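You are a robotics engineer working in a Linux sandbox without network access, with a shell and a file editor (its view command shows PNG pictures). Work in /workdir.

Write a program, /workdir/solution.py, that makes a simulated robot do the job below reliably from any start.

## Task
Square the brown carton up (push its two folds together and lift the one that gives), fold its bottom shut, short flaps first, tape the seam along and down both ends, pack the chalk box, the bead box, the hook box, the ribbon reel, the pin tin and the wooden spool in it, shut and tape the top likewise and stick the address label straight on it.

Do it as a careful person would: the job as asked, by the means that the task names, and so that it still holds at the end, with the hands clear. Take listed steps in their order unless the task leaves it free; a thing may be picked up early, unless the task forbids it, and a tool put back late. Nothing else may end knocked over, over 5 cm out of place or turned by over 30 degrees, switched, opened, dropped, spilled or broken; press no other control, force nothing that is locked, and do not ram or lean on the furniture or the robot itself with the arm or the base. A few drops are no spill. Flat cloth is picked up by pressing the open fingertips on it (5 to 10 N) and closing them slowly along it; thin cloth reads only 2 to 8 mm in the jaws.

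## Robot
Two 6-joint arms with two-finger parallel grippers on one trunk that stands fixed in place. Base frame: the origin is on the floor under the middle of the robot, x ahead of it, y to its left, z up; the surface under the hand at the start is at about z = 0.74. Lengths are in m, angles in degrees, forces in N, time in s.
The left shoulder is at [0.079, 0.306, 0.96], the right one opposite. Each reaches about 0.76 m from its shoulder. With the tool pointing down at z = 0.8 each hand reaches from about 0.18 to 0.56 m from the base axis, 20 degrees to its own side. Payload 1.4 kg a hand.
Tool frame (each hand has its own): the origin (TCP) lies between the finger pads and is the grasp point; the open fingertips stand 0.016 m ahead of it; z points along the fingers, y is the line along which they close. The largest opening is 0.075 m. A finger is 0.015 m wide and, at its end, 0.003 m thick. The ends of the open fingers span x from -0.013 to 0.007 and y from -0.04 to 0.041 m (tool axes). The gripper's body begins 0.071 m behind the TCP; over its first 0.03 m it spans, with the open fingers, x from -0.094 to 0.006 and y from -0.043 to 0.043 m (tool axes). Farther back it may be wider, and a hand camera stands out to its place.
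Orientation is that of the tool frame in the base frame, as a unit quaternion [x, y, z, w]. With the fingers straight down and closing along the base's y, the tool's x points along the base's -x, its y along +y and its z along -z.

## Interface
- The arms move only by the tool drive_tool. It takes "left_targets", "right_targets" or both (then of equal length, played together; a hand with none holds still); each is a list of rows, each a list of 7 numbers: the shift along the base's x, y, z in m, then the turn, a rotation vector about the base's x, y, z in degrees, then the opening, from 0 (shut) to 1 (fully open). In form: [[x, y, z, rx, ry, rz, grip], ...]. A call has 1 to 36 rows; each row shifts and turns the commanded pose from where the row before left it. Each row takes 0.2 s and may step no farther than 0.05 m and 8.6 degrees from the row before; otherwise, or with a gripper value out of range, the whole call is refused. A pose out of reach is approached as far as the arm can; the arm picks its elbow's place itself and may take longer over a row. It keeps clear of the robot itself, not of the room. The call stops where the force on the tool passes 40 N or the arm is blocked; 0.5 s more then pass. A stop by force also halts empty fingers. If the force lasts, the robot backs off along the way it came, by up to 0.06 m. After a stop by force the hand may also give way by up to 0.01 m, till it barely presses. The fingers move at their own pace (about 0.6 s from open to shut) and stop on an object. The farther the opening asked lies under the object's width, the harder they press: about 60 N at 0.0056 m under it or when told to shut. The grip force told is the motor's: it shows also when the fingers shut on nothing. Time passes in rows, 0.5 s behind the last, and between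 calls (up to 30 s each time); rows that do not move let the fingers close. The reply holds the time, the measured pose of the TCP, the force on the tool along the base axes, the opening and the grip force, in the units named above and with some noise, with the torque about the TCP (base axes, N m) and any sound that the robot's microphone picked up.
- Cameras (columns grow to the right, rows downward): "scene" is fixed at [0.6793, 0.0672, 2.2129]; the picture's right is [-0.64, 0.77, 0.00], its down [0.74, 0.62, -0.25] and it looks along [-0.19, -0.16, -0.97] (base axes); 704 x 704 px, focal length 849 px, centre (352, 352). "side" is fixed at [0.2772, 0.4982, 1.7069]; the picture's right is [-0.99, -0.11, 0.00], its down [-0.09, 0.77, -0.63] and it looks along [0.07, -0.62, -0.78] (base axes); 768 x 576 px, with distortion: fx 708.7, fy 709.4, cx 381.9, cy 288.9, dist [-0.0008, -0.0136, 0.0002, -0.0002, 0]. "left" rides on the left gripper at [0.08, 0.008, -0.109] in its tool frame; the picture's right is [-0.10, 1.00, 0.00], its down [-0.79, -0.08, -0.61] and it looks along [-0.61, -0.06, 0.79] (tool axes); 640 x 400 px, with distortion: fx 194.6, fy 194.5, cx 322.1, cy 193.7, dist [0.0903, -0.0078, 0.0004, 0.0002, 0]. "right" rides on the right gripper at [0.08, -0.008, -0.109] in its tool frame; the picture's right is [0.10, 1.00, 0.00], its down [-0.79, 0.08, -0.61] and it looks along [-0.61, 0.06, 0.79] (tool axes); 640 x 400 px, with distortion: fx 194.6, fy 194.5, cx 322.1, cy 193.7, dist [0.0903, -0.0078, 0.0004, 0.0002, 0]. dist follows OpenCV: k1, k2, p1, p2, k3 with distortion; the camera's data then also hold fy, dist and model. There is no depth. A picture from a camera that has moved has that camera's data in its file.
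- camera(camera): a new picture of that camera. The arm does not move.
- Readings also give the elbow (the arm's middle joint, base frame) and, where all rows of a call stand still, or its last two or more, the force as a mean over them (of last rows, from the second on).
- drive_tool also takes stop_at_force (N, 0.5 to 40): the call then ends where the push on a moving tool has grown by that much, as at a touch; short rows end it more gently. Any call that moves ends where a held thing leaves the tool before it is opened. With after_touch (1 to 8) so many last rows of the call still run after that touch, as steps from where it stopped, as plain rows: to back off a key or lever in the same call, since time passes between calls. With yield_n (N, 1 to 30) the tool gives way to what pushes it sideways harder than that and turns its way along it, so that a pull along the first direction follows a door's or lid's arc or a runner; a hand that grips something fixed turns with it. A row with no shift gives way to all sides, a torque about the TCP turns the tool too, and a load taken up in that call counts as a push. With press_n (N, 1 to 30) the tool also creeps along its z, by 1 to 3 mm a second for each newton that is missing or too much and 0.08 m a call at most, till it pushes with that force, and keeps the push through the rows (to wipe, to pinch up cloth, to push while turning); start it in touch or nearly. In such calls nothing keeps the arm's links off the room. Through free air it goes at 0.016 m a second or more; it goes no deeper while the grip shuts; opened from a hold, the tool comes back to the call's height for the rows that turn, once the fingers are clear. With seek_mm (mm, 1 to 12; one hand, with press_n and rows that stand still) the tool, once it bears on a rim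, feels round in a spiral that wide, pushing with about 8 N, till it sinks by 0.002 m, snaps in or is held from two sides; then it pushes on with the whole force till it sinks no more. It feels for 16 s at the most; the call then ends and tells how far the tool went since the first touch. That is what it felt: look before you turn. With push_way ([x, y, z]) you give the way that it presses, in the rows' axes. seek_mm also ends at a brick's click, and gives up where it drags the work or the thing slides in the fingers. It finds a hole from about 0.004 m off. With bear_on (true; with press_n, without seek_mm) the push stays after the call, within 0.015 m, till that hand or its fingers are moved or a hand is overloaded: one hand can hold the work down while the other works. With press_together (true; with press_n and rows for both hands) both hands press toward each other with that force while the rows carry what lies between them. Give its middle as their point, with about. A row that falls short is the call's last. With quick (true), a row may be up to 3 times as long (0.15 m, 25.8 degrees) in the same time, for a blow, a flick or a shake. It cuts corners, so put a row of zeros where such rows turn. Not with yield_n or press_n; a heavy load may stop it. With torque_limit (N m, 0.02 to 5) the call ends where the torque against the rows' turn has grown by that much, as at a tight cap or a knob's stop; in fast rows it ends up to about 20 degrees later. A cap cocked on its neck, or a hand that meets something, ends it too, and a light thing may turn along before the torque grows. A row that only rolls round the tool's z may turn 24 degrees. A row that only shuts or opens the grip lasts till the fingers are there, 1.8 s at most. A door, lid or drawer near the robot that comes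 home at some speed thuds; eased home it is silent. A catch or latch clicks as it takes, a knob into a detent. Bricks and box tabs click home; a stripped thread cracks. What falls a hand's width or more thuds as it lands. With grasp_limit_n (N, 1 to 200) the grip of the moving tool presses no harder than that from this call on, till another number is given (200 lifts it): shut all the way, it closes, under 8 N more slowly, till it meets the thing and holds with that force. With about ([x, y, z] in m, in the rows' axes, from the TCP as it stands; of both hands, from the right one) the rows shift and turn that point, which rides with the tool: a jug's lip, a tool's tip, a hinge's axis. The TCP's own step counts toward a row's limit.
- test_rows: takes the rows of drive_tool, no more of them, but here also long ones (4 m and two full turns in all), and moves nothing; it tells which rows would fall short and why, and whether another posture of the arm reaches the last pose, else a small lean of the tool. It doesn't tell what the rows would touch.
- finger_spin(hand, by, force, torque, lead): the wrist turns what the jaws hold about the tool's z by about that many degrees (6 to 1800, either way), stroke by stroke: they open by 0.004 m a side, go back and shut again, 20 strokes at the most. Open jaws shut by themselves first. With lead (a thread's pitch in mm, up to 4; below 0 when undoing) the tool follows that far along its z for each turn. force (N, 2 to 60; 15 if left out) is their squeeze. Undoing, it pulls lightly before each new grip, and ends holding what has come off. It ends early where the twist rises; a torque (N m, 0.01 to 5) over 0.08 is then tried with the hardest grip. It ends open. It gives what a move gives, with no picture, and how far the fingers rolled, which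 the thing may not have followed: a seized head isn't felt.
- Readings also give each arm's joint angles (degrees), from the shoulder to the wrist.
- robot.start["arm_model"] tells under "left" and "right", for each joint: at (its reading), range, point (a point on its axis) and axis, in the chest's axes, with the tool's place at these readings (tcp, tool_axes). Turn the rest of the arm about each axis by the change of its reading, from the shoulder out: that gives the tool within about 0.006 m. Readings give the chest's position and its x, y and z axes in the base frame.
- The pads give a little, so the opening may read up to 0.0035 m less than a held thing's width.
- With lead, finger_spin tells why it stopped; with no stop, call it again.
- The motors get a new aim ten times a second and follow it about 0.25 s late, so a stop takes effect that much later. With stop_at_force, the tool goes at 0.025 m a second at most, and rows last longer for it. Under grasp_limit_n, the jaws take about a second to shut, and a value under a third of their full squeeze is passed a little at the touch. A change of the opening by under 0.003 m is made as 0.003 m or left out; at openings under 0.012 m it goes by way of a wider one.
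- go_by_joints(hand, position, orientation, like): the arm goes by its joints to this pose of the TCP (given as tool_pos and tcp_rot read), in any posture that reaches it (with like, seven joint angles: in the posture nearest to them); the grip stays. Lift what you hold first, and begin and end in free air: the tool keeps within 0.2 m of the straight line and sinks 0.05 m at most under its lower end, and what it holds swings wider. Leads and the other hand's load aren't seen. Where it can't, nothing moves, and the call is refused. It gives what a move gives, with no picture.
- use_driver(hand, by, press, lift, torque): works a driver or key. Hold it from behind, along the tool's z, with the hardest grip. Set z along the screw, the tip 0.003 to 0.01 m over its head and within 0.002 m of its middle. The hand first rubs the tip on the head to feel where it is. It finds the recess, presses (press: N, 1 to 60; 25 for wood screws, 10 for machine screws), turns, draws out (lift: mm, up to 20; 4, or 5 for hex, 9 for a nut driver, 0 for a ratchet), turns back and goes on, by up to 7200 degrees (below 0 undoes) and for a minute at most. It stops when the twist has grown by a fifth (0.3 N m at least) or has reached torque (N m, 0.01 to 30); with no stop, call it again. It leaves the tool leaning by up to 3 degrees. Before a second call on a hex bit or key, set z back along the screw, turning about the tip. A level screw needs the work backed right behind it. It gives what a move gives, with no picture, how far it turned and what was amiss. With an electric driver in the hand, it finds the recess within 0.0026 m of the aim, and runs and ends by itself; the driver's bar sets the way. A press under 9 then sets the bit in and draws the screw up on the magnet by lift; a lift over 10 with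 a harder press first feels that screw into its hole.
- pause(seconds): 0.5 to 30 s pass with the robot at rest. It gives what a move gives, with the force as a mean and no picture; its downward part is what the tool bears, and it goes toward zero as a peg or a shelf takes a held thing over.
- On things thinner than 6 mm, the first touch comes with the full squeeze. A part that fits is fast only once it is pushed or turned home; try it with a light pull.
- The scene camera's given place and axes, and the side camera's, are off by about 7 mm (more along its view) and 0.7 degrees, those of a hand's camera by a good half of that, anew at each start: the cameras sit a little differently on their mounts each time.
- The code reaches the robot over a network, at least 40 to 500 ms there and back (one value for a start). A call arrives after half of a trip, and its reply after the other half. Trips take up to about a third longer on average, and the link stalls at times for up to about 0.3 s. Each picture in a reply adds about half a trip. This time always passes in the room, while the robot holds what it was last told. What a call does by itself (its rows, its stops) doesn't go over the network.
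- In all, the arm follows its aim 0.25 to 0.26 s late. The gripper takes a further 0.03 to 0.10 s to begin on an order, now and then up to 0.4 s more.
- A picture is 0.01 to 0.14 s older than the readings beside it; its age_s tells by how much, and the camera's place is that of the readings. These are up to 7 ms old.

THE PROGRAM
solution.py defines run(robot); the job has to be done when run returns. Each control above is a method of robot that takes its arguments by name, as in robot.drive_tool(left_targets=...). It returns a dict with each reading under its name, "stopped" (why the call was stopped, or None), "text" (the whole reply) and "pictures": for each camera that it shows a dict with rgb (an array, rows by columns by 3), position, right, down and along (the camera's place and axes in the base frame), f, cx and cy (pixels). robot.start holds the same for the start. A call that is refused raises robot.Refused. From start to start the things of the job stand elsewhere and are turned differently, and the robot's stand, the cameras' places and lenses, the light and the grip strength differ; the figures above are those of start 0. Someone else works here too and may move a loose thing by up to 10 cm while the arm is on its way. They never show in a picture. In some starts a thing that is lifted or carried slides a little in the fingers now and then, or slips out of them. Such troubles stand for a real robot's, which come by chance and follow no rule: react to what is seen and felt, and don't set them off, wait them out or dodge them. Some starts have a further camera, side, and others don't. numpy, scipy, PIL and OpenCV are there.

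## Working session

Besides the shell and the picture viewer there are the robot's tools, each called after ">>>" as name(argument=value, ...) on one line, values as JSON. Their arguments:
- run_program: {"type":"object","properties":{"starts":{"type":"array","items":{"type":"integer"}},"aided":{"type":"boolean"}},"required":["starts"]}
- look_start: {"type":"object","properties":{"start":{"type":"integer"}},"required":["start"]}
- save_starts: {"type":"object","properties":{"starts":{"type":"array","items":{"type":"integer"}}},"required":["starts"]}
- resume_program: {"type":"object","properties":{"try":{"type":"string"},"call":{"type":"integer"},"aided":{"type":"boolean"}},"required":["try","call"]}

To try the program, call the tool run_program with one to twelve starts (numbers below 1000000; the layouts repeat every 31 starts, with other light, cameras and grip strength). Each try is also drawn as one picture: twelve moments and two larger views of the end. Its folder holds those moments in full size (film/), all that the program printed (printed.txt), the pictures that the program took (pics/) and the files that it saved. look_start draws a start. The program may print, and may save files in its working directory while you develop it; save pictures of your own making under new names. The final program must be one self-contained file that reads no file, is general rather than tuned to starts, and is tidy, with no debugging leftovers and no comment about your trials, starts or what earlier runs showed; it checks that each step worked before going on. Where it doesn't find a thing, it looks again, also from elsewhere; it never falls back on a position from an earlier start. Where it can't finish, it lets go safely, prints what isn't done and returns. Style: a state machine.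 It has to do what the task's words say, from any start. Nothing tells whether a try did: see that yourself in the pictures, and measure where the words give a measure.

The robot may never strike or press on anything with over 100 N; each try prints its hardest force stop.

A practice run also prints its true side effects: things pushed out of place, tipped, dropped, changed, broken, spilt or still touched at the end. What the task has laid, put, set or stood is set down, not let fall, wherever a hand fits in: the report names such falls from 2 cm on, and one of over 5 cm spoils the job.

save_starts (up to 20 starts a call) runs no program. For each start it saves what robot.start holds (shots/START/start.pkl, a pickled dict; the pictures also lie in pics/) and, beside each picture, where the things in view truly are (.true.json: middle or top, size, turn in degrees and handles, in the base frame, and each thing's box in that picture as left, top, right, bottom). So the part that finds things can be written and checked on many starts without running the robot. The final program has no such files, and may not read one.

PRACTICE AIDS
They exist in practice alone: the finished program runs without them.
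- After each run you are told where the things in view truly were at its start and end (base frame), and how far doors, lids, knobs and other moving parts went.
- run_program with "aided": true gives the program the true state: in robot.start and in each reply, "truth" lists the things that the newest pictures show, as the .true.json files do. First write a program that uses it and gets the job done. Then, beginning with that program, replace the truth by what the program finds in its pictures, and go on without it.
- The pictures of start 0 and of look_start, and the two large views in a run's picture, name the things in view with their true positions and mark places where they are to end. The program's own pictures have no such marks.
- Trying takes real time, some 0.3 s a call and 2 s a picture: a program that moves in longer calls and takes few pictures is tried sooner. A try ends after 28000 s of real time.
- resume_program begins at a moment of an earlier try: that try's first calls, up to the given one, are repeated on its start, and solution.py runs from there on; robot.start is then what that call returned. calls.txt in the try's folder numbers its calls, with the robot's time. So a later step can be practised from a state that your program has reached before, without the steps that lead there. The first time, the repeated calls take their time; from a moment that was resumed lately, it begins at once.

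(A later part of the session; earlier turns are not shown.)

```bash
cd /workdir && ls && wc -l src/*.py
```

```text
pics
runs
shots
solution.py
src
start0
tools
v
   78 src/body.py
   74 src/calib.py
   57 src/carton.py
  143 src/dev.py
  109 src/dev0.py
  204 src/kin.py
  191 src/motion.py
  264 src/vision.py
 1120 total
```

```bash
cd /workdir && cat src/kin.py src/body.py
```

```text
import copy
import math
import numpy as np
import cv2
from scipy.spatial.transform import Rotation as Rot

TABLE = 0.74
UP = np.array([0.0, 0.0, 1.0])
HANDS = ('left', 'right')
SIDE = {'left': 1.0, 'right': -1.0}
Q_LOW = np.array([-148.0, -88.0, 2.0, -88.0, -88.0, -118.0])
Q_HIGH = np.array([148.0, 118.0, 175.0, 88.0, 88.0, 118.0])
UPPER, FORE, WRIST, HAND, CRANK = 0.264, (0.245, 0.06), 0.074, 0.1663, 0.044
TOOL_IN_WRIST = np.array([[0.0, 0.0, 1.0], [0.0, 1.0, 0.0], [-1.0, 0.0, 0.0]])


class Trouble(Exception):
    """A step did not go as it should."""


def vec(*a):
    return np.array(a, float)


def unit(v):
    v = np.asarray(v, float)
    return v / np.linalg.norm(v)


def cross(a, b):
    return np.array([a[1] * b[2] - a[2] * b[1], a[2] * b[0] - a[0] * b[2], a[0] * b[1] - a[1] * b[0]])


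def cos_sin(a):
    return math.cos(math.radians(a)), math.sin(math.radians(a))


def heading(az, dip=0.0):
    """The direction with the given azimuth that points down by dip."""
    (c, s), (level, down) = cos_sin(az), cos_sin(dip)
    return np.array([c * level, s * level, -down])


def azimuth(v):
    return math.degrees(math.atan2(v[1], v[0]))


def rx(a):
    c, s = cos_sin(a)
    return np.array([[1, 0, 0], [0, c, -s], [0, s, c]])


def ry(a):
    c, s = cos_sin(a)
    return np.array([[c, 0, s], [0, 1, 0], [-s, 0, c]])


def rz(a):
    c, s = cos_sin(a)
    return np.array([[c, -s, 0], [s, c, 0], [0, 0, 1]])


def spin(w):
    """The rotation for a rotation vector in degrees."""
    return cv2.Rodrigues(np.radians(np.asarray(w, float)))[0]


def turn(axis, angle):
    return spin(unit(axis) * angle)


def rotvec(R):
    w = vec(R[2, 1] - R[1, 2], R[0, 2] - R[2, 0], R[1, 0] - R[0, 1]) / 2
    s, c = math.sqrt(w @ w), (np.trace(R) - 1) / 2
    if c < -0.9:
        return np.degrees(Rot.from_matrix(R).as_rotvec())
    return w * math.degrees(math.atan2(s, c)) / max(s, 1e-12)


def wrap(a, period=360.0):
    return (a + period / 2) % period - period / 2


def frame(p=(0, 0, 0), R=None):
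    T = np.eye(4)
    T[:3, 3] = p
    if R is not None:
        T[:3, :3] = R
    return T


def inv(T):
    return frame(-T[:3, :3].T @ T[:3, 3], T[:3, :3].T)


def apply(T, P):
    return np.asarray(P, float) @ T[:3, :3].T + T[:3, 3]


def shifted(T, d):
    return frame(T[:3, 3] + d, T[:3, :3])


def about(p, R):
    """The motion that turns by R about the point p."""
    return frame(p - R @ p, R)


def axes(z, y):
    """Tool orientation with its z along z and its y as near to y as may be."""
    z = unit(z)
    y = unit(np.asarray(y, float) - z * np.dot(y, z))
    return np.column_stack([cross(y, z), y, z])


def blend(A, B, s):
    w = Rot.from_matrix(B[:3, :3] @ A[:3, :3].T).as_rotvec()
    return frame(A[:3, 3] + s * (B[:3, 3] - A[:3, 3]), Rot.from_rotvec(w * s).as_matrix() @ A[:3, :3])


def gap(A, B):
    return np.linalg.norm(B[:3, 3] - A[:3, 3]), np.linalg.norm(rotvec(B[:3, :3] @ A[:3, :3].T))


def arm_base(hand):
    return vec(0.06, 0.3 * SIDE[hand], 0.96)


def joints_of(hand, angles):
    """The six joint angles, with the same senses for both arms, from a reading."""
    s = -SIDE[hand]
    a = angles
    return vec(s * a[0], a[1], a[3], a[4], -s * (a[5] - 90), s * a[6])


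def chain(hand, q):
    """Frames of shoulder, elbow, wrist pitch, wrist yaw and tool."""
    shoulder = frame(arm_base(hand), rz(q[0])) @ frame((0.02, 0, 0), ry(q[1]))
    elbow = shoulder @ frame((0, 0, UPPER), ry(q[2] - 90))
    pitch = elbow @ frame((FORE[0], 0, FORE[1]), ry(q[3]))
    yaw = pitch @ frame((WRIST, 0, 0), rz(q[4]))
    tool = yaw @ frame(R=rx(q[5])) @ frame((HAND, 0, -CRANK), TOOL_IN_WRIST)
    return shoulder, elbow, pitch, yaw, tool


def fk(hand, q):
    return chain(hand, q)[-1]


def ik(hand, T):
    """Joint angles for a tool pose (elbow up), or None beyond the arm's length."""
    R = T[:3, :3]
    w = T[:3, 3] - HAND * R[:, 2] - CRANK * R[:, 0] - arm_base(hand)
    q1 = math.degrees(math.atan2(w[1], w[0]))
    M = rz(-q1) @ R @ TOOL_IN_WRIST.T
    q5 = math.degrees(math.asin(max(-1.0, min(1.0, M[1, 0]))))
    pitch = math.atan2(-M[2, 0], M[0, 0])
    if pitch < -math.pi / 2:
        pitch += 2 * math.pi
    N = rz(-q5) @ ry(-math.degrees(pitch)) @ M
    q6 = math.degrees(math.atan2(N[2, 1], N[1, 1]))
    r = math.hypot(w[0], w[1]) - 0.02 - WRIST * math.cos(pitch)
    z = w[2] + WRIST * math.sin(pitch)
    fore = math.hypot(*FORE)
    c = (r * r + z * z - UPPER ** 2 - fore ** 2) / (2 * UPPER * fore)
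    if abs(c) > 1:
        return None
    bend = math.acos(c)
    q2 = math.degrees(math.atan2(r, z) - math.atan2(fore * math.sin(bend), UPPER + fore * c))
    q3 = math.degrees(bend + math.atan2(FORE[1], FORE[0]))
    return vec(q1, q2, q3, math.degrees(pitch) - q2 - q3 + 90, q5, q6)


def reach(hand, T):
    q = ik(hand, T)
    if q is None:
        raise Trouble('a pose is out of the reach of the %s arm' % hand)
    return q


def margin(hand, T):
    """Degrees that the joints have to spare at a tool pose; negative where it is out of reach."""
    q = ik(hand, T)
    if q is None:
        return -90.0
    return float(min((q - Q_LOW).min(), (Q_HIGH - q).min(), q[2] - 22.0))


STIFFNESS = np.array([4.5, 4.5, 4.5, 0.28, 0.28, 0.21])


def joint_axes(hand, q):
    """A point on the axis of each joint, and the axes."""
    shoulder, elbow, pitch, yaw, _ = chain(hand, q)
    points = [arm_base(hand)] + [T[:3, 3] for T in (shoulder, elbow, pitch, yaw, yaw)]
    return np.array(points), np.array([UP, shoulder[:3, 1], elbow[:3, 1], pitch[:3, 1], yaw[:3, 2], yaw[:3, 0]])


def loaded(hand, T, pushes):
    """The command under which the soft joints hold the tool at T while it pushes with (force, point) pairs."""
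    q = reach(hand, T)
    points, ways = joint_axes(hand, q)
    torque = sum((np.cross(p - points, f) * ways).sum(axis=1) for f, p in pushes)
    return fk(hand, q + torque / STIFFNESS)
from kin import *


# ---------------------------------------------------------------- room and clearances

class Block:
    """A box in the room, given by the frame of its middle and its half sizes."""

    def __init__(self, T, half):
        self.T, self.half = T, np.asarray(half, float)

    def distance(self, P):
        d = np.abs((P - self.T[:3, 3]) @ self.T[:3, :3]) - self.half
        return np.linalg.norm(np.maximum(d, 0), axis=1) + np.minimum(d.max(axis=1), 0)


def standing(p, yaw, size):
    """A box of the given size that stands on the table at p."""
    return Block(frame((p[0], p[1], TABLE + size[2] / 2), rz(yaw)), np.asarray(size) / 2)


PLATFORM = Block(frame((-0.1, 0, 0.8)), (0.255, 0.47, 0.115))
FINGER = np.array([[0.0, 0.0015, 0.012, 0.004], [-0.002, 0.002, 0.0, 0.005], [-0.004, 0.003, -0.016, 0.007],
                   [-0.004, 0.006, -0.036, 0.009], [-0.026, 0.005, -0.04, 0.009], [-0.007, 0.011, -0.06, 0.013],
                   [-0.034, 0.011, -0.06, 0.013], [-0.062, 0.008, -0.066, 0.011], [-0.087, 0.004, -0.073, 0.01]])
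PALM = np.array([[x, y, -0.089, 0.021] for x in (-0.013, -0.044, -0.075) for y in (-0.025, 0.025)]
                + [[-0.044, 0, -0.118, 0.032], [-0.044, 0, -0.15, 0.033], [0.0, 0, -0.108, 0.01],
                   [0.03, 0, -0.113, 0.01], [0.055, 0, -0.118, 0.01], [0.089, 0, -0.126, 0.028]])
TIPS = 6


def hand_balls(opening):
    """Balls (x, y, z, radius) that fill the hand; the first TIPS of them are the finger ends."""
    pairs = [row * (1, s, 1, 1) + (0, s * opening / 2, 0, 0) for row in FINGER for s in (1, -1)]
    return np.vstack([pairs, PALM])


def arm_balls(hand, q, shape):
    """Balls of the hand's shape and of the arm's links in the base frame."""
    shoulder, elbow, pitch, yaw, tool = chain(hand, q)
    s, e, p = shoulder[:3, 3], elbow[:3, 3], pitch[:3, 3]
    bend = apply(elbow, (0.04, 0, FORE[1]))
    links = [(*yaw[:3, 3], 0.036), (*apply(yaw, (0, 0, 0.058)), 0.038), (*p, 0.043)]
    links += [(*(p + (bend - p) * t), r) for t, r in ((0.25, 0.042), (0.5, 0.044), (0.75, 0.058), (1.0, 0.07))]
    links += [(*e, 0.052)] + [(*(s + (e - s) * t), 0.04) for t in (0.75, 0.5, 0.25)] + [(*s, 0.058)]
    return np.vstack([np.column_stack([apply(tool, shape[:, :3]), shape[:, 3]]), links])


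def room_gap(balls, blocks):
    """The least distance between the balls and the table or any of the blocks."""
    P, r = balls[:, :3], balls[:, 3]
    return min([(P[:, 2] - r).min() - TABLE] + [(b.distance(P) - r).min() for b in blocks])


def self_gap(balls):
    """The least distance between an arm's outer part and the platform or its own upper arm."""
    outer, upper = balls[:-9], balls[-3:]
    return min((PLATFORM.distance(outer[:, :3]) - outer[:, 3]).min(), arms_gap(outer, upper))


def arms_gap(a, b):
    d = np.linalg.norm(a[:, None, :3] - b[None, :, :3], axis=2)
    return (d - a[:, None, 3] - b[None, :, 3]).min()


def comfort(hand, T, opening, blocks=(), other=None, load=None):
    """How well a pose can be taken: the least of the spare joint angle (degrees) and the gaps (mm).

    The finger ends are left out of the gaps to the room, as they are meant to touch."""
    m = margin(hand, T)
    if m < 0:
        return m - 30
    shape = hand_balls(opening) if load is None else np.vstack([hand_balls(opening), load])
    balls = arm_balls(hand, ik(hand, T), shape)
    gaps = [self_gap(balls) - 0.01, room_gap(balls[2 * TIPS:], blocks)]
    if other is not None:
        gaps.append(arms_gap(balls, other) - 0.02)
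    return min(m, 1000 * min(gaps))
```

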